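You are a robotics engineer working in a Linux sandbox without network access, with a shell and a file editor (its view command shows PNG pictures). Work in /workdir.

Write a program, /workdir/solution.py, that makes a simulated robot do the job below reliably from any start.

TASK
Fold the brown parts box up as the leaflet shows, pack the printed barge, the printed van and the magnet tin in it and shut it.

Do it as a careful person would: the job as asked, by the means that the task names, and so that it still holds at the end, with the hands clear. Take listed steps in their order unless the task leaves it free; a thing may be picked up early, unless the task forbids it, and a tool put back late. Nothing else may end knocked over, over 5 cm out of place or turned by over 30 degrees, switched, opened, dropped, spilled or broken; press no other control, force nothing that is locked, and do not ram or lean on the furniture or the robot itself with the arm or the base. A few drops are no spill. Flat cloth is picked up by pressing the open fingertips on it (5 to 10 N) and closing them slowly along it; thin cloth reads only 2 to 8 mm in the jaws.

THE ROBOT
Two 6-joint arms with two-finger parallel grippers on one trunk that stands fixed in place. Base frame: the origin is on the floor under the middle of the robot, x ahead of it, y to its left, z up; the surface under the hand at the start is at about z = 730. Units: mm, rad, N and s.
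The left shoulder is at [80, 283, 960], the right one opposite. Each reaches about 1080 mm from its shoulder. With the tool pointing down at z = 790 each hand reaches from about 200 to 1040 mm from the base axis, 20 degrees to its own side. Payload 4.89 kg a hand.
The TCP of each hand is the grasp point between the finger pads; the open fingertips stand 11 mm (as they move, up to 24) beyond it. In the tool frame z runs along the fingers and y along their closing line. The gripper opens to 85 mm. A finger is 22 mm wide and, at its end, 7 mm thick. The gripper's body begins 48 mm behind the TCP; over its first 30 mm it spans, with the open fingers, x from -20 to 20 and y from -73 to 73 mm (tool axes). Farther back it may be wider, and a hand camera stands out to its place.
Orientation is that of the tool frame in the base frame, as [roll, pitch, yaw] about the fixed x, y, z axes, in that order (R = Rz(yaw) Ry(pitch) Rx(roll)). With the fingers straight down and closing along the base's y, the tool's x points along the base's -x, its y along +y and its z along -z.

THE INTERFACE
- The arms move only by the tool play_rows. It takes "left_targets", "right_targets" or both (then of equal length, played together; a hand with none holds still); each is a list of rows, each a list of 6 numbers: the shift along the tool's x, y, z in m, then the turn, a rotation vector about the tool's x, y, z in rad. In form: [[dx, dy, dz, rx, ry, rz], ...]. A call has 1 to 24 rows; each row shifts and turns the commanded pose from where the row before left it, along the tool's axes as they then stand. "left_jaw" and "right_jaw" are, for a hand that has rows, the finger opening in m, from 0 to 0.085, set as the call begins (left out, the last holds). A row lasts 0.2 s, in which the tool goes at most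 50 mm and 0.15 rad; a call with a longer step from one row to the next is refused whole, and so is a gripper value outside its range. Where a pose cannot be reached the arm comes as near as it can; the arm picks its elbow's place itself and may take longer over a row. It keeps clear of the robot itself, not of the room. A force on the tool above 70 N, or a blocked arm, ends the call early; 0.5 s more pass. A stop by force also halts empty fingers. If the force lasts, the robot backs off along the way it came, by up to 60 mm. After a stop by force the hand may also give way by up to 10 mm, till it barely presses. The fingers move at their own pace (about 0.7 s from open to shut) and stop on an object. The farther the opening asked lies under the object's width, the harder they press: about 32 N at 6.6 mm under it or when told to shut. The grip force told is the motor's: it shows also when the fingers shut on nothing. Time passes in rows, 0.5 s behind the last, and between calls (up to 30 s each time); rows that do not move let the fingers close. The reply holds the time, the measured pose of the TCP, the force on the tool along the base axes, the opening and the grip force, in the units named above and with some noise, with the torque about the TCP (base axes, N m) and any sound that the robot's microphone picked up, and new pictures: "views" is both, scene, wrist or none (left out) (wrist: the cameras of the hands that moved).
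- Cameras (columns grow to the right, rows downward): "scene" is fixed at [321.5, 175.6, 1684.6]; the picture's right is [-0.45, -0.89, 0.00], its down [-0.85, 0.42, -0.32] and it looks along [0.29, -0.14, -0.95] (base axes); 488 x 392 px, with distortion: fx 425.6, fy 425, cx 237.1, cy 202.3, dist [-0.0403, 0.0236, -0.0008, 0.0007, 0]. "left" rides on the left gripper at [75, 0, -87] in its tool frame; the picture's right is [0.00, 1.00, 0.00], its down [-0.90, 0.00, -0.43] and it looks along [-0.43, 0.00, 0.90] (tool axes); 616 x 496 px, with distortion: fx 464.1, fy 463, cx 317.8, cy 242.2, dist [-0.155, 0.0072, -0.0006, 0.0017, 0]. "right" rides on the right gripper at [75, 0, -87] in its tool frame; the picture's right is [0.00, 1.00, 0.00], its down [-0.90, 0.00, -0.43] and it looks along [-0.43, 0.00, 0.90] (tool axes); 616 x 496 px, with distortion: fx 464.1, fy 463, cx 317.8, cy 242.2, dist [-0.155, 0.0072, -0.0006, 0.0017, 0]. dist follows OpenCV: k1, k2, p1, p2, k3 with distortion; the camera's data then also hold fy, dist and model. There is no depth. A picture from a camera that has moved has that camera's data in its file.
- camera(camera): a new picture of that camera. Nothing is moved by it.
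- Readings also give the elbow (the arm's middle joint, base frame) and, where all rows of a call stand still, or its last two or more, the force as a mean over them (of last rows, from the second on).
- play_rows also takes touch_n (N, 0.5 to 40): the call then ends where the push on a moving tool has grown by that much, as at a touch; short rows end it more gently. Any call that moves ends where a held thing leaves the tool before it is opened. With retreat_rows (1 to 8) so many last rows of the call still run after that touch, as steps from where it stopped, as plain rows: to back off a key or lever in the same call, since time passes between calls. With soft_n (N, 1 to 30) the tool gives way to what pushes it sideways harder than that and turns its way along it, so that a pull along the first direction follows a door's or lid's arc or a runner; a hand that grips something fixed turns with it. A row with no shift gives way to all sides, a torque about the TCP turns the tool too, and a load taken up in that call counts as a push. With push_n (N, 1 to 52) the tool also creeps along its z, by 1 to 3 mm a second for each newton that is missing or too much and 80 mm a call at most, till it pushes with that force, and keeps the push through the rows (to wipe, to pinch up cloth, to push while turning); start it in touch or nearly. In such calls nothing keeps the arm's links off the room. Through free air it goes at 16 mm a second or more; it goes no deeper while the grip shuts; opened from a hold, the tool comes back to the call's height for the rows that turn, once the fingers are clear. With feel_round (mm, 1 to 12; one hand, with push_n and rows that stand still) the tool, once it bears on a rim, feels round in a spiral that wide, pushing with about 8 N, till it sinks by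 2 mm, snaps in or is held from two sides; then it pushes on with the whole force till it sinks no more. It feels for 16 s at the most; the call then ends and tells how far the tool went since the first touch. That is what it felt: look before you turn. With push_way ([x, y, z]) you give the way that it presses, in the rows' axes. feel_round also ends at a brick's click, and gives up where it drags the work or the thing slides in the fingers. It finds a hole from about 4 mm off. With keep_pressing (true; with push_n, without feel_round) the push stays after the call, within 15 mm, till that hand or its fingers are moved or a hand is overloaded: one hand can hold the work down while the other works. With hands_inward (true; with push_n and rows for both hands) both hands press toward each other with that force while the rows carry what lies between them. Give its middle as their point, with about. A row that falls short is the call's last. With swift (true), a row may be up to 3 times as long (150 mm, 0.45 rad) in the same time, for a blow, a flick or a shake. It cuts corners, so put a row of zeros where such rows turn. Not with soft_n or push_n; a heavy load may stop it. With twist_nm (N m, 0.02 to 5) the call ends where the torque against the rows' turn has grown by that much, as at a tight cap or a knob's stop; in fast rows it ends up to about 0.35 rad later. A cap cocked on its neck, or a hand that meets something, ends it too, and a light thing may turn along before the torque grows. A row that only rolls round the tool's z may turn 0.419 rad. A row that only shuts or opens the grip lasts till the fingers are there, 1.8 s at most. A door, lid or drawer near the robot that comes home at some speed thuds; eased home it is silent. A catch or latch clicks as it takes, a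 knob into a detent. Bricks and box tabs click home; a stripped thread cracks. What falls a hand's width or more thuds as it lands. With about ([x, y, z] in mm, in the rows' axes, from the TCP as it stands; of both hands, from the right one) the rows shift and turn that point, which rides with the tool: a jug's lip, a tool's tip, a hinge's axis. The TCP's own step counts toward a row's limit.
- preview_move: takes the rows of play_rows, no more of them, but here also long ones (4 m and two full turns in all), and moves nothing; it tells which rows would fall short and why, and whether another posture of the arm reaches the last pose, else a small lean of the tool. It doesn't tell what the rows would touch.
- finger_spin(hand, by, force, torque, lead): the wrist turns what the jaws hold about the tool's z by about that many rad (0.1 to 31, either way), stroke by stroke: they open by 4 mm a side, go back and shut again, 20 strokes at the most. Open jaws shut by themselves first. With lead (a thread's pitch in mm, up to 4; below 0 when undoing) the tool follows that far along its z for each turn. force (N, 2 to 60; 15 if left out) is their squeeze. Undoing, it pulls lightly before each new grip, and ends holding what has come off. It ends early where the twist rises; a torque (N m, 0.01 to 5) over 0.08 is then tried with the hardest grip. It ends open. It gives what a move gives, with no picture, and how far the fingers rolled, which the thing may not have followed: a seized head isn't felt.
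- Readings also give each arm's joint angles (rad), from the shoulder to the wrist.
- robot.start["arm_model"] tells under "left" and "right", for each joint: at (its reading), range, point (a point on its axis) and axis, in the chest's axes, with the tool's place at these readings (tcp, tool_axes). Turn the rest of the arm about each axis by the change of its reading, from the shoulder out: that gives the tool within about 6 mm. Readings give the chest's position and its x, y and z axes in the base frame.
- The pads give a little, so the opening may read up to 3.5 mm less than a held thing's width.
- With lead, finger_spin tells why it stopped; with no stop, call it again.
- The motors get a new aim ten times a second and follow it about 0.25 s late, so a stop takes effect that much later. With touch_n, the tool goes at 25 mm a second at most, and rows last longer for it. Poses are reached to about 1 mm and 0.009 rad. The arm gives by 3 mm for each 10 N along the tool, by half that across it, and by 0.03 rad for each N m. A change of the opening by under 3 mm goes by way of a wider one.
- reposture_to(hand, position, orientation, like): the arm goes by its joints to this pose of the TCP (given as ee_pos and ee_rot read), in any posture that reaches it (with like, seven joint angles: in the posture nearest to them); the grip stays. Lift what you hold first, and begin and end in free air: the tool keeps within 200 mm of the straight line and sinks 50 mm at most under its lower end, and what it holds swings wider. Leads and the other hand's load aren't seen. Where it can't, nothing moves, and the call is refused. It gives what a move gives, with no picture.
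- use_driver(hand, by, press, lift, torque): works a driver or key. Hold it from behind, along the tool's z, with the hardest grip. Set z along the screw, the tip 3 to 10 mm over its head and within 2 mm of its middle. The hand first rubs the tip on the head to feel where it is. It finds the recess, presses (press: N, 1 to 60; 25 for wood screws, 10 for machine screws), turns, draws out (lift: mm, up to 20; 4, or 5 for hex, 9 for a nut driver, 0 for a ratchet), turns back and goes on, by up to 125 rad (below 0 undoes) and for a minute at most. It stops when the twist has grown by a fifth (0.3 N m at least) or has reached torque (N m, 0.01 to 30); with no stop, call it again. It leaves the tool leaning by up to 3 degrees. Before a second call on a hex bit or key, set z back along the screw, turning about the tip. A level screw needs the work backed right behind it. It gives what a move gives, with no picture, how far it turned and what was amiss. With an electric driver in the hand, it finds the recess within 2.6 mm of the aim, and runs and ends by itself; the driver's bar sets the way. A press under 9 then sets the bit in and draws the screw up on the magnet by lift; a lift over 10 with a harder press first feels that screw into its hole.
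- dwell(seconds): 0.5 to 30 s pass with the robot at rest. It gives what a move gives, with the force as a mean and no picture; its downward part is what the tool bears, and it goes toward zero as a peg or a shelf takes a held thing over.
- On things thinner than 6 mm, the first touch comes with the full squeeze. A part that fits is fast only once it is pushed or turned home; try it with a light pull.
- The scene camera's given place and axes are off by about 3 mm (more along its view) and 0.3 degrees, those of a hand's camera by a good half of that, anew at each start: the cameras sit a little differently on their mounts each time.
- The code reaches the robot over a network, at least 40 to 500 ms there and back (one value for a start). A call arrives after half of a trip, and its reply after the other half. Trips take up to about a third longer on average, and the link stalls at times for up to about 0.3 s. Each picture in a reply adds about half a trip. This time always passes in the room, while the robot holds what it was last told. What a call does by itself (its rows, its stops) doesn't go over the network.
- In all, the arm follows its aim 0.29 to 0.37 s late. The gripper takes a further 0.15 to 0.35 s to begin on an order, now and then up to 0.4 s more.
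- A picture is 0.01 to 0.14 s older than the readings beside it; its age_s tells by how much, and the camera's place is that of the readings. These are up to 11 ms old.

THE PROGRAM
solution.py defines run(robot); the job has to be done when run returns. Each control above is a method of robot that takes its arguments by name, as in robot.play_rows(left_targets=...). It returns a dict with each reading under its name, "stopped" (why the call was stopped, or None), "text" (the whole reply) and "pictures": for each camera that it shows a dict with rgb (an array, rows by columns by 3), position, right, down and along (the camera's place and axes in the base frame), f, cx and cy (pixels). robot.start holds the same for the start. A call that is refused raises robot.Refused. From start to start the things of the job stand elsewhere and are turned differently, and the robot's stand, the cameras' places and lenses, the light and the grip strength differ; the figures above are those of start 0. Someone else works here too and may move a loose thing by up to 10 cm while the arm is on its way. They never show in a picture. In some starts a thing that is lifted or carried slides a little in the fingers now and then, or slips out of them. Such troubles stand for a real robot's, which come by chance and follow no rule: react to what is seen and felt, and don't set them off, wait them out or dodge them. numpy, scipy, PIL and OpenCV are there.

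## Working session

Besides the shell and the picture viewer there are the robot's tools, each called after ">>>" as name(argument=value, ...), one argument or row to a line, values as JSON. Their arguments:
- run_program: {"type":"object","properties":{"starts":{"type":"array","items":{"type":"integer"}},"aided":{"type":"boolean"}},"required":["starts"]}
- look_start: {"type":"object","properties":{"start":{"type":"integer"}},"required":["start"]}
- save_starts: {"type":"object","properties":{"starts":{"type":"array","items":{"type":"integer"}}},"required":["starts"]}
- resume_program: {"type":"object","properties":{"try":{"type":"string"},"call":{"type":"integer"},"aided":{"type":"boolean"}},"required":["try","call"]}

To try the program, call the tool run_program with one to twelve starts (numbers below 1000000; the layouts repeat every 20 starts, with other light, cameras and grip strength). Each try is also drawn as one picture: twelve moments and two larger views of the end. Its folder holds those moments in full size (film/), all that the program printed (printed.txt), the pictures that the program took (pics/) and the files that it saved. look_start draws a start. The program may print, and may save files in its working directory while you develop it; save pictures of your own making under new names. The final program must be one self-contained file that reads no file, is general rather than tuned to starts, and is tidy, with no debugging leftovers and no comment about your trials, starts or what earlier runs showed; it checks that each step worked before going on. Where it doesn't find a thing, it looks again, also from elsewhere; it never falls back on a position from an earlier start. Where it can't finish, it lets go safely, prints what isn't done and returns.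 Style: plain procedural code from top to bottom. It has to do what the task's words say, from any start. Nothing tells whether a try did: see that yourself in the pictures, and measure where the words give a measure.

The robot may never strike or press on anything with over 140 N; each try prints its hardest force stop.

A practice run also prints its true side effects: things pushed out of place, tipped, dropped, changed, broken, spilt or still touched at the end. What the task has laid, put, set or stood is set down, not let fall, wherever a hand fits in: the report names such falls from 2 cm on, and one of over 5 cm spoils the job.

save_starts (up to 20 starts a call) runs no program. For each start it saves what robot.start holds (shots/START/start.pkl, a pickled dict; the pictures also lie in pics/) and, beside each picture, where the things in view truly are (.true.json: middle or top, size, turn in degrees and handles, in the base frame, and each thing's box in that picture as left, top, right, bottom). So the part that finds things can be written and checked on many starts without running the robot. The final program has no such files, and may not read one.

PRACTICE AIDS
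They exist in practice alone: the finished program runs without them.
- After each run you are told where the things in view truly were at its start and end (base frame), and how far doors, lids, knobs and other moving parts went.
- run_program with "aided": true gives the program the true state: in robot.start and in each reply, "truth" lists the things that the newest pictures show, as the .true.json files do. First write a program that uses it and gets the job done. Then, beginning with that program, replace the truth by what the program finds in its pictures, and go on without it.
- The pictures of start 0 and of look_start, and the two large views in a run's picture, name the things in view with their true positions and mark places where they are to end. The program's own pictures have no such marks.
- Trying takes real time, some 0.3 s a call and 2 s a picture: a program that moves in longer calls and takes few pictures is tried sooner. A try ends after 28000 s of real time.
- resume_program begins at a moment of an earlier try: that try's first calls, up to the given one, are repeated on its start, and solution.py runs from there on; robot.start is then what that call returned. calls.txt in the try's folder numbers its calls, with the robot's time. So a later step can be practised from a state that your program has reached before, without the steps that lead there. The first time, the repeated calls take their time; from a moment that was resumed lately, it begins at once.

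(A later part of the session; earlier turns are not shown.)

```bash
cd /workdir && cat tmp/mock_out.txt | tail -70 | cut -c1-200 && ls runs/056_start78 && wc -l src/p*.py
```

```text
fold_side: there is no room on the table to go on
100 ok 1059s 344 calls ['barge[-105.  -90.]', 'slide[ 0.  0. 20.]'] {'pin<press_wall_top': (-4, 'l arm 5 at [500.  42. 815.] barge')} 17s
101 ok 970s 321 calls ['slide[-60. -60.   0.]'] {'pin<press_wall_top': (-6, 'l arm 5 at [465.   6. 817.] None'), 'leave_inner_wall<fold_front': (-5, 'r arm 8 at [528. -38. 750.] None')} 12s
102 ok 1030s 332 calls ['slide[-105.   90.  -40.]', 'slide[-15. -15.   0.]'] {'pin<press_wall_top': (-6, 'l arm 5 at [389.  83. 817.] tin'), 'leave_inner_wall<fold_front': (-5, 'r arm 8 at [406.   9. 
103 ok 1054s 343 calls ['slide[-60. -90.   0.]', 'slide[  0. 135.  40.]'] {'pin<press_wall_top': (-6, 'r arm 5 at [619.  95. 817.] tin'), 'leave_inner_wall<fold_front': (-5, 'l arm 8 at [555. 137. 750
104 ok 1023s 331 calls ['slide[  0.  75. -40.]', 'slide[-75.  30.   0.]'] {'pin<press_wall_top': (-6, 'l arm 5 at [506. -21. 817.] tin'), 'leave_inner_wall<fold_front': (-5, 'r arm 8 at [538. -90. 750
105 ok 1071s 346 calls ['slide[-15.  30.   0.]', 'barge[120. 120.]', 'slide[-45.   0.   0.]'] {'pin<press_wall_top': (-6, 'l arm 5 at [510. 158. 817.] barge'), 'leave_inner_wall<fold_front': (-5, 'r a
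106 ok 1007s 329 calls ['slide[  0. -15.   0.]', 'slide[-15. -45.   0.]'] {'pin<press_wall_top': (-4, 'l arm 5 at [ 505. -109.  815.] tin')} 9s
107 ok 1014s 333 calls ['slide[30. 15. 20.]', 'slide[-30.   0.   0.]'] {'pin<press_wall_top': (-6, 'l arm 5 at [470.  -9. 817.] tin'), 'leave_inner_wall<fold_front': (-5, 'r arm 8 at [522. -65. 750.] 
108 ok 988s 325 calls ['slide[-15.  30.   0.]', 'slide[-45. -30.   0.]'] {'pin<press_wall_top': (-6, 'l arm 5 at [518. -38. 817.] tin'), 'leave_inner_wall<fold_front': (-5, 'r arm 8 at [590. -63. 750.
109 ok 1020s 334 calls ['slide[-105.  -45.    0.]', 'slide[45. 60.  0.]'] {'pin<press_wall_top': (-6, 'r arm 5 at [718.  40. 817.] tin'), 'leave_inner_wall<fold_front': (-5, 'l arm 8 at [665.  95. 750
110 ok 1005s 325 calls ['slide[  30. -120.    0.]'] {'pin<press_wall_top': (-4, 'l arm 5 at [529.  32. 815.] tin')} 11s
111 ok 1060s 342 calls ['slide[  0. -45.   0.]', 'slide[-75.   0.   0.]', 'tin[-30.   0.]'] {'pin<press_wall_top': (-6, 'l arm 5 at [550.  77. 817.] tin'), 'leave_inner_wall<fold_front': (-5, 'r arm 8
112 ok 1035s 336 calls ['slide[  0. -15.   0.]', 'slide[-60. -60.  20.]'] {'pin<press_wall_top': (-6, 'l arm 5 at [508. -97. 817.] tin'), 'leave_inner_wall<fold_front': (-5, 'r arm 8 at [ 560. -152.  
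113 ok 1022s 332 calls ['slide[30.  0.  0.]', 'slide[-45. -15.   0.]'] {'pin<press_wall_top': (-6, 'l arm 5 at [363.  88. 817.] tin'), 'leave_inner_wall<fold_front': (-5, 'r arm 8 at [392.  17. 750.] 
114 ok 1066s 350 calls ['slide[-15. -15.   0.]', 'slide[-60. -60.  40.]', 'van[-90. -30.]'] {'pin<press_wall_top': (-6, 'l arm 5 at [621. -14. 817.] tin'), 'leave_inner_wall<fold_front': (-5, 'r arm 8
115 FAIL fold the right side: ['    persevere(*j[1:])', '  File "<string>", line 1871, in persevere', '  File "/workdir/tmp/mock.py", line 59, in best_place', '  File "<string>", line 803, in best_pla
116 ok 1047s 340 calls ['slide[ 15.  60. -20.]', 'slide[-75.   0.   0.]', 'van[-15. -15.]'] {'pin<press_wall_top': (-6, 'l arm 5 at [538.  19. 817.] tin'), 'leave_inner_wall<fold_front': (-5, 'r arm 8
117 ok 1138s 364 calls ['slide[-45. 120. -20.]', 'van[ 30. -30.]', 'barge[ 480. -255.]', 'slide[-60. -45.   0.]'] {'pin<press_wall_top': (-6, 'l arm 5 at [422. 118. 817.] barge'), 'leave_inner_wall<fo
118 ok 1041s 341 calls ['slide[60. 60. 40.]', 'tin[-75.   0.]'] {'pin<press_wall_top': (-6, 'r arm 5 at [690.  20. 817.] tin'), 'leave_inner_wall<fold_front': (-5, 'l arm 8 at [634.  72. 750.] tin')} 
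119 ok 1051s 340 calls ['slide[-75.  15.   0.]', 'barge[165. 255.]'] {'pin<press_wall_top': (-6, 'l arm 9 at [741.  65. 817.] barge'), 'leave_inner_wall<fold_front': (-5, 'r arm 12 at [685.  13. 750.]
120 ok 1059s 344 calls ['barge[-75. -60.]', 'slide[ 0.  0. 20.]'] {'pin<press_wall_top': (-4, 'l arm 5 at [501.  41. 815.] barge')} 73s
121 ok 996s 327 calls ['slide[-15. -15.   0.]', 'slide[-45. -45.   0.]'] {'pin<press_wall_top': (-6, 'l arm 5 at [450. -10. 817.] tin'), 'leave_inner_wall<fold_front': (-5, 'r arm 8 at [513. -53. 750.
122 ok 1028s 331 calls ['slide[-90.  75. -40.]', 'slide[  0. -15.   0.]'] {'pin<press_wall_top': (-6, 'l arm 5 at [404.  69. 817.] tin'), 'leave_inner_wall<fold_front': (-5, 'r arm 8 at [421.  -6. 750
123 ok 1047s 341 calls ['slide[-60. -90.   0.]', 'slide[ 45. 105.  20.]'] {'pin<press_wall_top': (-6, 'r arm 5 at [619.  96. 817.] tin'), 'leave_inner_wall<fold_front': (-5, 'l arm 8 at [555. 137. 750
124 ok 1023s 331 calls ['slide[  0.  75. -40.]', 'slide[-75.  30.   0.]'] {'pin<press_wall_top': (-6, 'l arm 5 at [506. -21. 817.] tin'), 'leave_inner_wall<fold_front': (-5, 'r arm 8 at [538. -90. 750
125 ok 1066s 344 calls ['slide[-15.  15.   0.]', 'barge[105. 120.]', 'slide[-45.   0.   0.]'] {'pin<press_wall_top': (-6, 'l arm 5 at [510. 143. 817.] barge'), 'leave_inner_wall<fold_front': (-5, 'r a
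126 ok 1032s 338 calls ['slide[-30.  30.   0.]', 'barge[-135. -135.]', 'slide[-30. -30.   0.]'] {'pin<press_wall_top': (-6, 'l arm 5 at [479. -65. 817.] barge'), 'leave_inner_wall<fold_front': (-5, 'r
127 ok 1013s 332 calls ['slide[30. 15. 20.]', 'slide[-15.   0.   0.]'] {'pin<press_wall_top': (-6, 'l arm 5 at [470. -10. 817.] tin'), 'leave_inner_wall<fold_front': (-5, 'r arm 8 at [522. -65. 750.] 
128 ok 1035s 336 calls ['slide[ 0.  0. 20.]', 'slide[-30. -30.   0.]'] {'pin<press_wall_top': (-4, 'l arm 5 at [538. -98. 815.] tin'), 'retreat<withdraw': (-7, 'r reach spin147 at [744.  65. 909.] tin
129 ok 1018s 333 calls ['slide[-75. -30.   0.]', 'slide[15. 45.  0.]'] {'pin<press_wall_top': (-6, 'r arm 5 at [748.  55. 817.] tin'), 'leave_inner_wall<fold_front': (-5, 'l arm 8 at [695. 110. 750.] 
130 ok 1006s 325 calls ['slide[  30. -120.    0.]'] {'pin<press_wall_top': (-4, 'l arm 5 at [529.  32. 815.] tin')} 14s
131 ok 1054s 341 calls ['slide[-15. -15.   0.]', 'slide[-60. -30.   0.]', 'tin[-30.   0.]'] {'pin<press_wall_top': (-6, 'l arm 5 at [536. 108. 817.] tin'), 'leave_inner_wall<fold_front': (-5, 'r arm 8
132 ok 1035s 336 calls ['slide[  0. -15.   0.]', 'slide[-60. -60.  20.]'] {'pin<press_wall_top': (-6, 'l arm 5 at [508. -97. 817.] tin'), 'leave_inner_wall<fold_front': (-5, 'r arm 8 at [ 561. -153.  
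133 ok 1068s 347 calls ['slide[15.  0.  0.]', 'slide[-45.   0.  20.]', 'barge[-60.  30.]'] {'pin<press_wall_top': (-6, 'l arm 5 at [348.  88. 817.] tin'), 'leave_inner_wall<fold_front': (-5, 'r arm 8 
134 ok 1060s 347 calls ['slide[-15. -15.   0.]', 'slide[-105.  -30.   20.]', 'van[-90. -30.]'] {'pin<press_wall_top': (-6, 'l arm 5 at [621. -14. 817.] tin'), 'leave_inner_wall<fold_front': (-5, 'r ar
135 ok 1139s 362 calls ['slide[120. 180.  20.]', 'barge[ 150. -330.]', 'slide[ -75. -225.    0.]'] {'pin<press_wall_top': (-6, 'l arm 5 at [ 363. -183.  817.] barge'), 'leave_inner_wall<fold_front': (
136 ok 1022s 336 calls ['slide[15. 60.  0.]', 'slide[-60. -45.   0.]', 'van[-15. -15.]'] {'pin<press_wall_top': (-6, 'l arm 5 at [526. -12. 817.] tin'), 'leave_inner_wall<fold_front': (-5, 'r arm 8 at
137 ok 1057s 343 calls ['slide[30. 45.  0.]', 'van[ 45. -30.]', 'slide[-15.   0.   0.]'] {'pin<press_wall_top': (-6, 'l arm 5 at [491.  11. 817.] van'), 'leave_inner_wall<fold_front': (-5, 'r arm 8 at
138 ok 1040s 341 calls ['slide[60. 60. 40.]', 'tin[-75.   0.]'] {'pin<press_wall_top': (-6, 'r arm 5 at [690.  21. 817.] tin'), 'leave_inner_wall<fold_front': (-5, 'l arm 8 at [634.  72. 750.] tin')} 
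139 ok 1105s 355 calls ['slide[-30. -30.   0.]', 'tin[ 30. -60.]', 'barge[-60.  45.]', 'slide[-15. -15. -20.]'] {'pin<press_wall_top': (-5, 'l arm 9 at [784.  25. 815.] barge'), 'leave_inner_wall<fold
140 ok 1058s 344 calls ['barge[-105.  -90.]', 'slide[ 0.  0. 20.]'] {'pin<press_wall_top': (-4, 'l arm 5 at [501.  41. 815.] barge')} 51s
141 ok 994s 327 calls ['slide[-15. -15.   0.]', 'slide[-45. -45.   0.]'] {'pin<press_wall_top': (-6, 'l arm 5 at [450.  -9. 817.] tin'), 'leave_inner_wall<fold_front': (-5, 'r arm 8 at [513. -53. 750.
142 ok 1030s 335 calls ['slide[45. 15.  0.]', 'slide[-45. -60.  20.]'] {'pin<press_wall_top': (-6, 'l arm 5 at [506. -47. 817.] tin'), 'leave_inner_wall<fold_front': (-5, 'r arm 8 at [567. -93. 750.] 
143 ok 1054s 343 calls ['slide[-60. -90.   0.]', 'slide[-15. 120.  40.]'] {'pin<press_wall_top': (-6, 'r arm 5 at [619.  95. 817.] tin'), 'leave_inner_wall<fold_front': (-5, 'l arm 8 at [555. 136. 750
144 ok 1019s 332 calls ['slide[45. 60.  0.]', 'slide[-60. -60.   0.]'] {'pin<press_wall_top': (-6, 'l arm 5 at [530. -97. 817.] tin'), 'leave_inner_wall<fold_front': (-5, 'r arm 8 at [ 600. -129.  750
145 ok 1019s 329 calls ['slide[-60.   0.   0.]'] {'pin<press_wall_top': (-6, 'l arm 5 at [525. 128. 817.] tin'), 'leave_inner_wall<fold_front': (-5, 'r arm 8 at [552.  56. 750.] tin')} 8s
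146 ok 1007s 329 calls ['slide[  0. -15.   0.]', 'slide[-15. -45.   0.]'] {'pin<press_wall_top': (-4, 'l arm 5 at [ 505. -109.  815.] tin')} 16s
147 ok 1013s 332 calls ['slide[30. 15. 20.]', 'slide[-15. -15.   0.]'] {'pin<press_wall_top': (-6, 'l arm 5 at [470. -10. 817.] tin'), 'leave_inner_wall<fold_front': (-5, 'r arm 8 at [523. -66. 750.] 
148 ok 990s 325 calls ['slide[-15.  45.   0.]', 'slide[-45. -45.   0.]'] {'pin<press_wall_top': (-6, 'l arm 5 at [518. -22. 817.] tin'), 'leave_inner_wall<fold_front': (-5, 'r arm 8 at [589. -48. 750.
149 ok 1019s 334 calls ['slide[-105.  -75.    0.]', 'slide[45. 90.  0.]'] {'pin<press_wall_top': (-6, 'r arm 5 at [719.  11. 817.] tin'), 'leave_inner_wall<fold_front': (-5, 'l arm 8 at [665.  65. 750
150 ok 1034s 333 calls ['slide[ 15. -90.   0.]'] {'pin<press_wall_top': (-4, 'l arm 5 at [529.  32. 815.] tin')} 16s
151 ok 1057s 341 calls ['slide[  0. -45.   0.]', 'slide[-75.   0.   0.]', 'tin[-30.   0.]'] {'pin<press_wall_top': (-6, 'l arm 5 at [550.  77. 817.] tin'), 'leave_inner_wall<fold_front': (-5, 'r arm 8
152 ok 1038s 337 calls ['slide[  0. -15.   0.]', 'slide[-60. -45.  20.]'] {'pin<press_wall_top': (-6, 'l arm 5 at [508. -97. 817.] tin'), 'leave_inner_wall<fold_front': (-5, 'r arm 8 at [ 561. -153.  
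153 ok 1025s 335 calls ['slide[  0. -15.  20.]', 'slide[-15. -30.   0.]'] {'pin<press_wall_top': (-5, 'l arm 9 at [313.  41. 817.] tin'), 'leave_inner_wall<fold_front': (-4, 'r arm 8 at [367. -12. 750
154 ok 1060s 347 calls ['slide[-15. -15.   0.]', 'slide[-105.  -30.   20.]', 'van[-90. -30.]'] {'pin<press_wall_top': (-6, 'l arm 5 at [621. -14. 817.] tin'), 'leave_inner_wall<fold_front': (-5, 'r ar
155 ok 1138s 362 calls ['slide[120. 180.  20.]', 'barge[ 150. -330.]', 'slide[ -75. -225.    0.]'] {'pin<press_wall_top': (-6, 'l arm 5 at [ 363. -182.  817.] barge'), 'leave_inner_wall<fold_front': (
156 ok 1030s 336 calls ['slide[45. 30.  0.]', 'slide[-60. -60.   0.]', 'van[-15. -15.]'] {'pin<press_wall_top': (-6, 'l arm 5 at [556. -43. 817.] tin'), 'leave_inner_wall<fold_front': (-5, 'r arm 8 at
157 ok 1030s 337 calls ['slide[30. 30.  0.]', 'van[ 45. -15.]', 'slide[-60. -30.   0.]'] {'pin<press_wall_top': (-6, 'l arm 5 at [491.  -3. 817.] van'), 'leave_inner_wall<fold_front': (-5, 'r arm 8 at
158 ok 1025s 336 calls ['slide[60. 60. 40.]', 'tin[-60.  30.]'] {'pin<press_wall_top': (-6, 'r arm 5 at [690.  20. 817.] tin'), 'leave_inner_wall<fold_front': (-5, 'l arm 8 at [634.  72. 750.] tin')} 
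159 ok 1051s 340 calls ['slide[-75.  15.   0.]', 'barge[165. 270.]'] {'pin<press_wall_top': (-6, 'l arm 9 at [741.  64. 817.] barge'), 'leave_inner_wall<fold_front': (-5, 'r arm 12 at [685.  13. 750.]
calls.txt
ck_j0.pkl
ck_j1.pkl
ck_j2.pkl
ck_j3.pkl
ck_j4.pkl
ck_j5.pkl
ck_j6.pkl
ck_j7.pkl
ck_j8.pkl
film
film.png
log.txt
pics
printed.txt
solution.py
  150 src/p1_base.py
   83 src/p2_arm.py
  180 src/p3_vision.py
   98 src/p4_map.py
  161 src/p5_paths.py
  134 src/p6_plan.py
  411 src/p7_motion.py
  604 src/p8_steps.py
   97 src/p9_run.py
 1918 total
```

```bash
cd /workdir && cat src/p8_steps.py
```

```text
# ------------------------------------------------------------------------- handling the items

def grips(name, upright):
    """Ways to hold an item, in its own frame: the pose, the width in the jaws, and how awkward it is.

    For packing only the upright grip will do.  Leaning ones reach farther, and they roll no more
    than lets the higher finger catch the item.
    """
    (length, width, _), _, _, lengthwise = ITEMS[name]
    for turn in (0, 90, 180, 270):
        across, other_way = (length, not lengthwise) if turn % 180 else (width, lengthwise)
        if across > 60 or upright and other_way:
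            continue
        most = np.degrees(7 / (across + 11))
        for lean, roll in [(0, 0)] if upright else product((0, 12, -12, 24, -24, 34, -34), (0, most, -most)):
            axes = tool_axes(heading(turn), lean) @ Rotation.from_euler('x', roll, degrees=True).as_matrix()
            height = 3 + 11 * abs(axes[2, 0]) + (across / 2 + 11) * abs(axes[2, 1])
            tip = UP * 10 + axes[:, 2] * (height - 10) / axes[2, 2]
            grip = pose(tip - axes[:, 2] * tip_depth(across), axes)
            yield grip, across, other_way + abs(lean) / 8 + 6 * abs(roll) / most


def in_box(place):
    return bool(np.all(abs(carried(np.linalg.inv(table_frame(state.box)), level(place))[:2]) < (80, 58)))


def item_frame(place):
    return raised(table_frame(place), CARD * in_box(place))


def card_points(lowest, highest=np.inf):
    """Points of the box between these heights."""
    points = box_points(state.folds, 8)
    return carried(table_frame(state.box), points[(lowest < points[:, 2]) & (points[:, 2] < highest)])


def other_items(name):
    return np.concatenate([item_points(other, place) for other, place in state.items.items() if other != name])


def standing_things(without):
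    """What a hand that grips or sets down an item must miss: all but the box's low parts."""
    return [state.scenery, cKDTree(np.r_[card_points(30), other_items(without)])]


def jaws_blocked(grip, width, points):
    """Whether any of these points lies between the jaws or under a finger."""
    x, y, z = carried(np.linalg.inv(grip), points).T
    behind_tip = tip_depth(width) - z
    reach = width / 2 + np.interp(behind_tip, [0, 6, 30, 42], [9, 13, 13, 20])
    return np.any((abs(x) < 12) & (abs(y) < reach) & (behind_tip > 0) & (behind_tip < 45))


def plan_carry(name, origin, goal, upright):
    """The best hand and grip to take an item from one place to another, and the room that they leave."""
    obstacles, solid, options = standing_things(name), np.r_[card_points(6), other_items(name)], []
    for hand, (grip, width, awkward), turn in product(HANDS, grips(name, upright), (0, 180)):
        poses = np.array([item_frame(origin) @ grip, item_frame(goal + (0, 0, turn)) @ grip])
        room = min(clearance(hand, [end, backed(end, rise)], width + spare, obstacles).min()
                   for end, rise, spare in zip(poses, (110, 70), (8 if in_box(origin) else 20, 8)))
        room = min(room, 4 * clearance(hand, poses).min()) - 30 * jaws_blocked(poses[0], width, solid)
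        spin = abs(arm_joints(hand, poses).spin).sum()
        options.append((min(room, 5) - awkward - spin / 100 + HANDS[hand] * origin[1] / 300,
                        SimpleNamespace(room=room, hand=hand, grip=grip, width=width, goal=goal + (0, 0, turn))))
    return max(options, key=lambda option: option[0])[1]


def grip_room(name, place, upright=True):
    return plan_carry(name, place, place, upright).room


def overlap(name, way, points):
    """How deeply an item would run into these points, summed over the places of its way."""
    half = np.array(ITEMS[name][0][:2]) / 2
    gaps = [(abs(carried(np.linalg.inv(table_frame(place)), points)[:, :2]) - half).max(1).min() for place in way]
    return np.maximum(2 - np.array(gaps), 0).sum()


def roomier_place(name):
    """A place near by, with more room for the jaws, to which an item can slide.  Other items may give way."""
    here, card, others, options = state.items[name], card_points(6, 30), other_items(name), []
    for distance, angle in product((12, 24, 36, 54, 84, 120), range(0, 360, 30)):
        way = np.linspace(here, here + level(distance * heading(angle)), distance // 6 + 1)
        footing = on_map(state.room, way)
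        worry = (2 * overlap(name, way, card) + overlap(name, way, others) / 3
                 + np.maximum(min(footing[0], 16) - footing, 0).sum())
        options.append((min(grip_room(name, way[-1]), 6) - distance / 12 - worry, way[-1]))
    return max(options, key=lambda option: option[0])[1]


def draw_free(name):
    """Draw an item out from where it cannot be gripped, with shut fingers that press lightly on its top."""
    here, goal, obstacles = state.items[name], roomier_place(name), standing_things(name)
    shift, options = level(goal - here), []
    for hand, turn, lean in product(HANDS, range(0, 360, 30), (0, 15, 30)):
        top = item_frame(here) @ holding(UP * ITEMS[name][0][2], heading(turn), lean)
        room = clearance(hand, [top, backed(top, 70), shifted(top, shift)], 0, obstacles).min()
        options.append((min(room, 3) - lean / 10 - abs(arm_joints(hand, top[None]).spin[0]) / 100, hand, top))
    _, hand, top = max(options, key=lambda option: option[0])
    park(OTHER[hand])
    travel(hand, backed(top, 70), jaw=0)
    if move(hand, backed(top, -8), 3, touch_n=2):
        nudge(hand, -UP, 1)
        nudge(hand, 1.3 * shift, 3)
    retreat(hand, backed(state.aim[hand], 70))
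    state.items[name] = goal
    inspect(focus=(0, 0))


def loosen(name):
    """See to it that the jaws have room round an item."""
    for _ in range(4):
        if grip_room(name, state.items[name], in_box(state.items[name])) < -12:
            draw_free(name)


def pick(name, goal):
    """Look at an item closely and grip it; return the plan for carrying it to its goal."""
    for _ in range(4):
        expected = state.items[name]
        carry = plan_carry(name, expected, goal, in_box(goal))
        if carry.room < -12:
            raise Trouble(f'the {name} cannot be gripped where it lies')
        hand, width = carry.hand, carry.width
        park(OTHER[hand])
        travel(hand, backed(item_frame(expected) @ carry.grip, 110), jaw=85)
        if not note_items(take_picture(hand), [name], expected, 170, 1.0, 0.5):
            raise Trouble(f'the {name} is not where it was seen')
        place = state.items[name]
        place[2] = expected[2] + wrapped(place[2] - expected[2], 180)
        if near(place, expected, 15, 20):
            break
    grip = item_frame(place) @ carry.grip
    glide(hand, backed(grip, 60), 20, jaw=width + (12 if in_box(place) else 22))
    if move(hand, grip, 5, touch_n=5):
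        nudge(hand, UP)
        if state.aim[hand][2, 3] > grip[2, 3] + 7:
            withdraw(hand)
            raise Trouble(f'the fingers landed on something beside the {name}')
    move(hand, state.aim[hand], rest=5, jaw=0)
    if not 10 < opening(hand) < width + 5:
        move(hand, state.aim[hand], rest=4, jaw=min(85, width + 22))
        withdraw(hand)
        raise Trouble(f'the fingers missed the {name}')
    state.load, state.carrier = name, hand
    state.packed.discard(name)
    glide(hand, raised(backed(state.aim[hand], 30), 36), 10)
    return carry


def set_down(name, carry, goal):
    """Carry the held item over to a place and lower it; let go if it touches down where it should."""
    hand, target = carry.hand, item_frame(goal) @ carry.grip
    travel(hand, raised(target, 64))
    if opening(hand) < 10:
        raise Trouble(f'the {name} slipped out of the fingers')
    touched = move(hand, raised(target, -7), 4, touch_n=2.5)
    if not touched or state.aim[hand][2, 3] > target[2, 3] + 12:
        retreat(hand, raised(target, 64), 10)
        raise Trouble(f'the {name} found no footing')
    state.load, state.items[name] = None, goal
    move(hand, state.aim[hand], rest=4, jaw=opening(hand) + 9)
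    retreat(hand, raised(state.aim[hand], 80), 10)


def shift_item(name, goal):
    """Move an item to a place; if it cannot be set down there, put it back and shun that place."""
    carry = pick(name, goal)
    try:
        set_down(name, carry, carry.goal)
    except Trouble:
        if state.load and opening(carry.hand) > 10:
            state.shunned.append(goal[:2])
            set_down(name, carry, state.items[name])
        raise


def free_spot(name, zone, to_pack=False):
    """The nearest roomy and handy place for an item outside the zone that the box needs."""
    here = state.items[name]
    spots = here[:2] + np.mgrid[-600:601:15, -600:601:15].reshape(2, -1).T
    others = cKDTree([place[:2] for other, place in state.items.items() if other != name] + state.shunned)
    card = cKDTree(carried(table_frame(state.box), box_points(state.folds))[:, :2])
    room = np.min([zone.query(spots)[0] - 25, card.query(spots)[0] - 25, others.query(spots)[0] - 45,
                   on_map(state.room, spots)], axis=0) - ITEMS[name][0][0] / 2
    cost = np.linalg.norm(spots - here[:2], axis=1) + 8 * np.maximum(30 - room, 0)
    for index in sorted(np.flatnonzero(room > 0), key=cost.__getitem__):
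        place = np.array([*spots[index], here[2]])
        if grip_room(name, place) > 4 and (not to_pack or handy(name, place)):
            return place
    raise Trouble(f'there is no room to put the {name} aside')


def slide_box(place):
    """Slide the box over the table under light pressure.  It lags, so the fingers go a little farther."""
    change = place - state.box
    beyond = place + change * min(0.6, 20 / np.linalg.norm(change * (1, 1, 2.5)))
    goal = beyond if slide_holds(beyond) else place
    holds = slide_holds(goal)
    park_both()
    for hand, hold in holds.items():
        travel(hand, raised(placed(hold), 70), jaw=0)
    for hand, hold in holds.items():
        touched = move(hand, raised(placed(hold), -10), 4, touch_n=2)
        if not touched or state.aim[hand][2, 3] > placed(hold)[2, 3] + 8:
            raise Trouble('the box is not where it was seen')
    frames = np.array([table_frame(between) for between in slide_path(goal)])
    pressed = {hand: raised(np.linalg.inv(frames[0]) @ state.aim[hand], -2.5) for hand in holds}
    play({hand: frames @ pressed[hand] for hand in holds}, 8)
    move_box(place)
    play({hand: [raised(state.aim[hand], 70)] for hand in holds}, 12)
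    inspect()


def near(place, other, distance, angle):
    return np.linalg.norm(place[:2] - other[:2]) < distance and abs(wrapped(place[2] - other[2])) < angle


def make_room(names):
    """Move items aside and slide the box, as far as these steps need it."""
    for _ in range(12):
        settled = names[0] in state.plan and near(state.box, state.plan[names[0]], 7, 3)
        place = state.box if settled else best_place(names)
        state.plan = dict.fromkeys(names, state.plan[names[0]] if settled else place)
        zone = keep_out(names, place)
        hindering = [name for name, spot in state.items.items() if not in_box(spot) and in_the_way(zone, name, spot)]
        for name in hindering:
            loosen(name)
            shift_item(name, free_spot(name, zone))
        if np.any(place != state.box):
            slide_box(place)
        elif hindering:
            inspect()
        else:
            return
    raise Trouble('the box does not stay where it is put')


# ------------------------------------------------------------------------------------- folding

def begin(name, focus, push=25):
    """Pin the box for a step, and let the working hand see exactly where it lies."""
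    roles, expected = cast(name, state.box), state.box
    if roles.room < -6:
        raise Trouble('there is no room to work')
    park(roles.worker)
    pin(roles.holder, placed(roles.hold), push)
    out = bearing(STEPS[name].out)
    views = [placed(pose(level(focus + further * heading(out), height), tool_axes(heading(out + turn))))
             for turns in ((0, 30, -30, 60, -60), (90, -90))
             for height, further, turn in product((230, 170, 120), (0, 35, 70, -35), turns)]
    for _ in range(3):
        if see_box(look_from(roles.worker, views)):
            break
        views = [view for view in views if np.linalg.norm(apart(state.aim[roles.worker], view)[0]) > 50]
    else:
        raise Trouble('the box is not to be seen')
    if not near(state.box, expected, 12, 6):
        raise Trouble('the box is not where it was seen')
    return roles


def end(roles):
    withdraw(roles.worker, 70)
    unpin()
    retreat(roles.holder, backed(state.aim[roles.holder], 70))


def push_and_lift(hand, edge, out, length, top, push):
    """From the table, press a panel's edge toward its crease and swing it up by friction."""
    outward = box_way(level(out))
    felt = 0
    for _ in range(4):
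        move(hand, edge, 2, rest=3)
        felt = force(hand, level(out))
        if felt > push - 2:
            break
        edge = shifted(edge, -outward * min(3, (push - felt) / 2.5))
    else:
        return False
    radius = length + 1 - felt / 2.5
    path = []
    for angle in (2, 4, 7, *range(10, top + 1, 5)):
        reach, rise = radius * heading(angle) - (0.5 + np.radians(angle)) * heading(angle + 90)
        path.append(shifted(edge, outward * (reach - radius) + UP * (rise + 1)))
    move(hand, path, rest=2)
    return True


def touch_table(hand):
    """Lower shut fingers to the table, and return the height of their TCP there."""
    if move(hand, raised(state.aim[hand], state.table + 20 - state.aim[hand][2, 3]), 1, touch_n=2):
        return state.aim[hand][2, 3]
    raise Trouble('the fingers found no table')


def lift_edge(hand, crease, out, length, top=60, push=12):
    """Raise a flat panel by its edge, so that it stays standing off the table.

    That has worked if the edge still bears on the fingers at the top, or if they pass under it.
    """
    beside = placed(fingers(crease, out, (length + 6, 7)))
    travel(hand, raised(beside, 60), jaw=0)
    for attempt in range(3):
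        glide(hand, beside, 15)
        edge, table = placed(fingers(crease, out, (length - 2, 0))), touch_table(hand)
        edge[2, 3] = table - 1 - 0.4 * attempt
        nudge(hand, UP * (edge[2, 3] - table))
        if push_and_lift(hand, edge, out, length, top, push + 2 * attempt):
            lifted = np.hypot(force(hand, level(out)), force(hand, UP)) > 1.8
        else:
            lifted = measured(hand)[2, 3] < table + 0.8
        nudge(hand, box_way(level(out) * 6 + UP * 6), 2)
        nudge(hand, box_way(level(out) * (length / 2 + 8)), 10)
        if lifted:
            return
    raise Trouble('the edge would not come up')


def fold_over(hand, path, seconds):
    """Fold a panel well past square and hold it there, so that it springs back to about square."""
    path = placed(path)
    glide(hand, raised(path[0], 20))
    move(hand, path, 6, rest=3)
    wait(seconds)
    move(hand, path[:5:-1], 10)
    withdraw(hand)


def fold_side(label):
    """Fold a side up unless it stands.  On its way past square its ears meet the card and bend outward."""
    name, side = f'{label} side', SIDES[label]
    crease, out = (81.5 * side, 0), (side, 0)
    if state.folds.get(name, 0) < 70:
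        roles = begin(name, (90 * side, 40))
        lift_edge(roles.worker, crease, out, WALL)
        fold_over(roles.worker, sweep_path(crease, out, WALL, 160), 8)
        state.folds.update({name: 91, f'{label} front ear': -30, f'{label} back ear': -30})
        end(roles)
        confirm([name], (0, 10))


def fold_ears(label):
    """Fold both ears of a side in; that pushes the side back, so set it upright again."""
    name, side = f'{label} side', SIDES[label]
    ears = [f'{label} front ear', f'{label} back ear']
    fold_side(label)
    roles = begin(name, (90 * side, 40))
    hand = roles.worker
    for ear, way in zip(ears, (-1, 1)):
        path = placed(ear_path(side, way))
        travel(hand, raised(path[0], 55))
        move(hand, path, 15, rest=3)
        move(hand, path[:14:-1], 15)
        withdraw(hand, 55)
        state.folds[ear] = 89
    path = placed(sweep_path((81.5 * side, 0), (side, 0), WALL, 100)[5:])
    travel(hand, raised(path[0], 10))
    move(hand, path, 5, touch_n=6)
    move(hand, path[3], 10)
    state.folds[name] = 91
    end(roles)
    confirm([name, *ears], (0, 10))


def box_felt(hand, expected):
    """Set the box's place right lengthwise, by where the fingers that bear on its front have come to lie."""
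    forward = box_way(level(FRONT))
    move_box(state.box + forward * (apart(placed(expected), measured(hand))[0] @ forward))


def roll_front(hand):
    """Fold the flat front over the ears, push its inner wall hard against them, and drag that down.

    The fingers end standing on the floor, where they keep the inner wall from springing back.
    """
    lift_edge(hand, (0, -111), FRONT, 45, top=70)
    path = placed(inner_wall_path())
    travel(hand, raised(path[0], 20))
    state.folds.update(SPRUNG_FRONT)
    move(hand, path[:-6], 7)
    move(hand, path[-6:], 4)
    reach = -19
    while True:
        move(hand, placed(at_inner_wall((reach, 11))), 3, rest=3)
        push = force(hand, level(BACK))
        if push > 29:
            break
        reach += min(6, (40 - push) / 4)
        if reach > 28 or reach > 0 and push < 3:
            raise Trouble('the inner wall does not bear on the fingers')
    move(hand, placed(np.array([at_inner_wall((reach, -6)), at_inner_wall((reach - 6, -6))])), 2, rest=3)


def gather_front(hand, way):
    """Close the jaws on a front that is creased and half up: one finger raises it, the other folds it in."""
    wide = [placed(astride_tab(way, (reach, 20), 45, 80)) for reach in (46, 16, -14)]
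    travel(hand, backed(wide[0], 50), jaw=80)
    move(hand, wide[:2], 6)
    if move(hand, wide[2], 2, touch_n=6):
        box_felt(hand, astride_tab(way, (0, 20), 45, 80))
    for point, lean, width in GATHER_FRONT:
        move(hand, placed(astride_tab(way, point, lean, width)), 5, rest=2, jaw=width)
        if opening(hand) > width + 8:
            raise Trouble('the inner wall jams')
    move(hand, placed(astride_tab(way)), rest=8, jaw=0)


def leave_inner_wall(hand):
    """Ease the fingers off the floor and away from the inner wall, so that its tabs pass over their slots."""
    here = measured(hand)
    move(hand, [raised(here, 2), shifted(here, box_way((0, 4, 3)))], 1, rest=2)
    nudge(hand, box_way((0, 10, 4)), 3)
    withdraw(hand, 70)


def press_wall_top(hand, way):
    """Press on the top of the front wall, with the first hold that has room and a free way to it."""
    options = []
    for hold, room in zip(placed(wall_top_holds(way)), wall_top_room(hand, way, table_frame(state.box))):
        margin = best_route(hand, approach(hold)).margin if room > -15 else room
        options.append((min(room - 3, margin + 3, 0), hold))
        if options[-1][0] == 0:
            break
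    pin(hand, max(options, key=lambda option: option[0])[1], 45)
    wait(2)


def pinch_tabs(hand):
    """Pinch the inner wall against the front wall, lightly and hard by turns, till both tabs click home."""
    for width in (14, 0, 15, 10.5) * 4:
        if state.clicks < 2:
            move(hand, state.aim[hand], rest=6, jaw=width)
    move(hand, state.aim[hand], rest=4, jaw=opening(hand) + 14)


def fold_front():
    """Fold the front wall up and its inner wall over, and press on their top till the tabs are home."""
    standing = state.folds.get('front wall', 0)
    if standing > 82:
        state.folds.update(LOCKED_FRONT)
        return
    creased = standing > 35
    if creased:
        make_room(['half-raised front'])
    roles = begin('half-raised front' if creased else 'front', (0, -100), 45)
    hand, way, state.clicks = roles.worker, roles.way, 0
    if creased:
        gather_front(hand, way)
    else:
        roll_front(hand)
    state.folds.update(LOCKED_FRONT)
    unpin()
    withdraw(roles.holder, 50)
    box_felt(hand, astride_tab(way) if creased else at_inner_wall((-8, 2)))
    press_wall_top(roles.holder, way)
    if not creased:
        leave_inner_wall(hand)
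        if state.clicks < 2:
            travel(hand, raised(placed(astride_tab(way)), 70), jaw=36)
            if move(hand, placed(astride_tab(way)), 5, touch_n=8):
                raise Trouble('the jaws do not go over the front wall')
    if opening(hand) > 4:
        pinch_tabs(hand)
    end(roles)
    confirm(['front wall'], (0, 10), slack=7 if state.clicks < 2 else 22)


def fold_wing(label):
    """Fold a wing in while the lid still lies on the table, which backs it."""
    name, side = f'{label} wing', SIDES[label]
    crease, out = (77 * side, 176), (side, 0)
    roles = begin(name, (90 * side, 120))
    lift_edge(roles.worker, crease, out, 37.5)
    fold_over(roles.worker, sweep_path(crease, out, 37.5, 170, depth=9), 2)
    state.folds[name] = 96
    end(roles)
    confirm([name], (0, 110))


def lift_flap():
    """Start the flap's crease.  It has to stay springy, for it holds the shut lid by its pressure."""
    roles = begin('flap', (0, 190))
    lift_edge(roles.worker, (0, 219.6), BACK, 37.4, top=65)
    state.folds['flap'] = 30
    end(roles)
    inspect(focus=(0, 110))


def raise_back_wall():
    """Fold the flap up, lift the lid by its root, and fold the back wall up against the ears."""
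    roles = begin('lid', (0, 150))
    hand = roles.worker
    if state.folds.get('back wall', 0) + state.folds.get('lid', 0) < 15:
        path = placed(sweep_path((0, 219.6), BACK, 37.4, 84, lean=0))
        travel(hand, raised(path[0], 50))
        glide(hand, raised(path[0], 5), 10)
        move(hand, path, 5, rest=2)
        state.folds['flap'] = 51
        move(hand, placed(at_back((162, 8), 0)), 4, rest=2)
        edge = placed(at_back((158.6, 0), 0))
        edge[2, 3] = touch_table(hand) + 0.5
        if not push_and_lift(hand, edge, BACK, LID, 60, 8):
            raise Trouble('the lid would not come up')
        nudge(hand, box_way((0, 75, 0)), 10)
        state.folds['lid'] = 28
    path = placed(RAISE_BACK_WALL)
    travel(hand, backed(path[0], 30))
    state.folds.update({'back wall': 47, 'lid': 27})
    move(hand, path, 7, rest=2)
    wait(4)
    move(hand, placed(LEAVE_BACK_WALL), 10)
    retreat(hand, backed(state.aim[hand], 70))
    unpin()
    withdraw(roles.holder, 60)
    confirm(['back wall'], (0, 0))


# ------------------------------------------------------------------------ packing and shutting

def clear_of_the_walls(name, place):
    """Whether an item lies in the box and leaves room for the wings and the flap to come down."""
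    points = carried(np.linalg.inv(table_frame(state.box)), item_points(name, place))
    return abs(points[:, 0]).max() < 74 and -48 < points[:, 1].min() and points[:, 1].max() < 60


def place_in_box(name, box):
    _, middle, angle, _ = ITEMS[name]
    return np.array([*carried(table_frame(box), level(middle))[:2], box[2] + angle])


def packing_reach(box):
    """How well the arms reach the items' places while the box lies here."""
    return min(max(clearance(hand, table_frame(place_in_box(name, box)) @ grip)[0]
                   for hand, (grip, _, _) in product(HANDS, grips(name, True))) for name in ITEMS)


def handy(name, place):
    """Whether one hand can take an item from this place straight into the box."""
    return grip_room(name, place) > 0 and plan_carry(name, place, place_in_box(name, state.box), True).room > -12


def takes_the_place(other, name):
    """Whether another item lies in this one's place in the box, or where the jaws have to go there."""
    place, (grip, width, _) = place_in_box(name, state.box), next(grips(name, True))
    points = item_points(other, state.items[other])
    return overlap(name, [place], points) > 1 or jaws_blocked(item_frame(place) @ grip, width, points)


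def put_aside(name):
    loosen(name)
    shift_item(name, free_spot(name, keep_out(['lid'], state.box), to_pack=True))


def pack_next(name):
    """Put an item in the box; or first move aside what takes its place, or itself if it is hard to get at."""
    hindering = [other for other in ITEMS if other != name and takes_the_place(other, name)]
    if hindering:
        put_aside(hindering[-1])
    elif not in_box(state.items[name]) and not handy(name, state.items[name]):
        put_aside(name)
    else:
        loosen(name)
        shift_item(name, place_in_box(name, state.box))
        state.packed.add(name)


def pack(*names):
    """Put these items in the box in their order, and see that they lie there."""
    for _ in range(8):
        waiting = [name for name in names if name not in state.packed]
        if waiting:
            pack_next(waiting[0])
    seen = note_items(inspect(focus=(0, 0)), names, state.box, 150, 1.0, 0.5)
    state.packed &= {name for name in seen if clear_of_the_walls(name, state.items[name])}
    astray = [name for name in names if name not in state.packed]
    if astray:
        raise Trouble(f'the {astray[0]} is not in its place')


def shut_lid():
    """Bring the lid over, tuck its flap in behind the front wall, and press it home."""
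    roles = begin('lid', (0, 20))
    back, front = roles.worker, roles.holder
    path = placed(BRING_LID)
    travel(back, backed(path[0], 60))
    glide(back, path[0], 10)
    move(back, path, 5, rest=2)
    state.folds.update({'back wall': 88, 'lid': 60})
    unpin()
    glide(front, backed(state.aim[front], 25), 10)
    glide(front, placed(TUCK_FLAP[0]), 10)
    move(front, placed(TUCK_FLAP), 4, rest=2)
    move(back, placed(LOWER_LID), 4, rest=2)
    glide(front, placed(LEAVE_FLAP), 10)
    move(back, placed(PRESS_LID), 4, rest=2)
    wait(3)
    state.folds.update({'back wall': 90, 'lid': 91, 'flap': 88})
    nudge(back, UP * 15, 4)
    withdraw(back)
    if not lid_is_down():
        raise Trouble('the lid did not stay shut')
```

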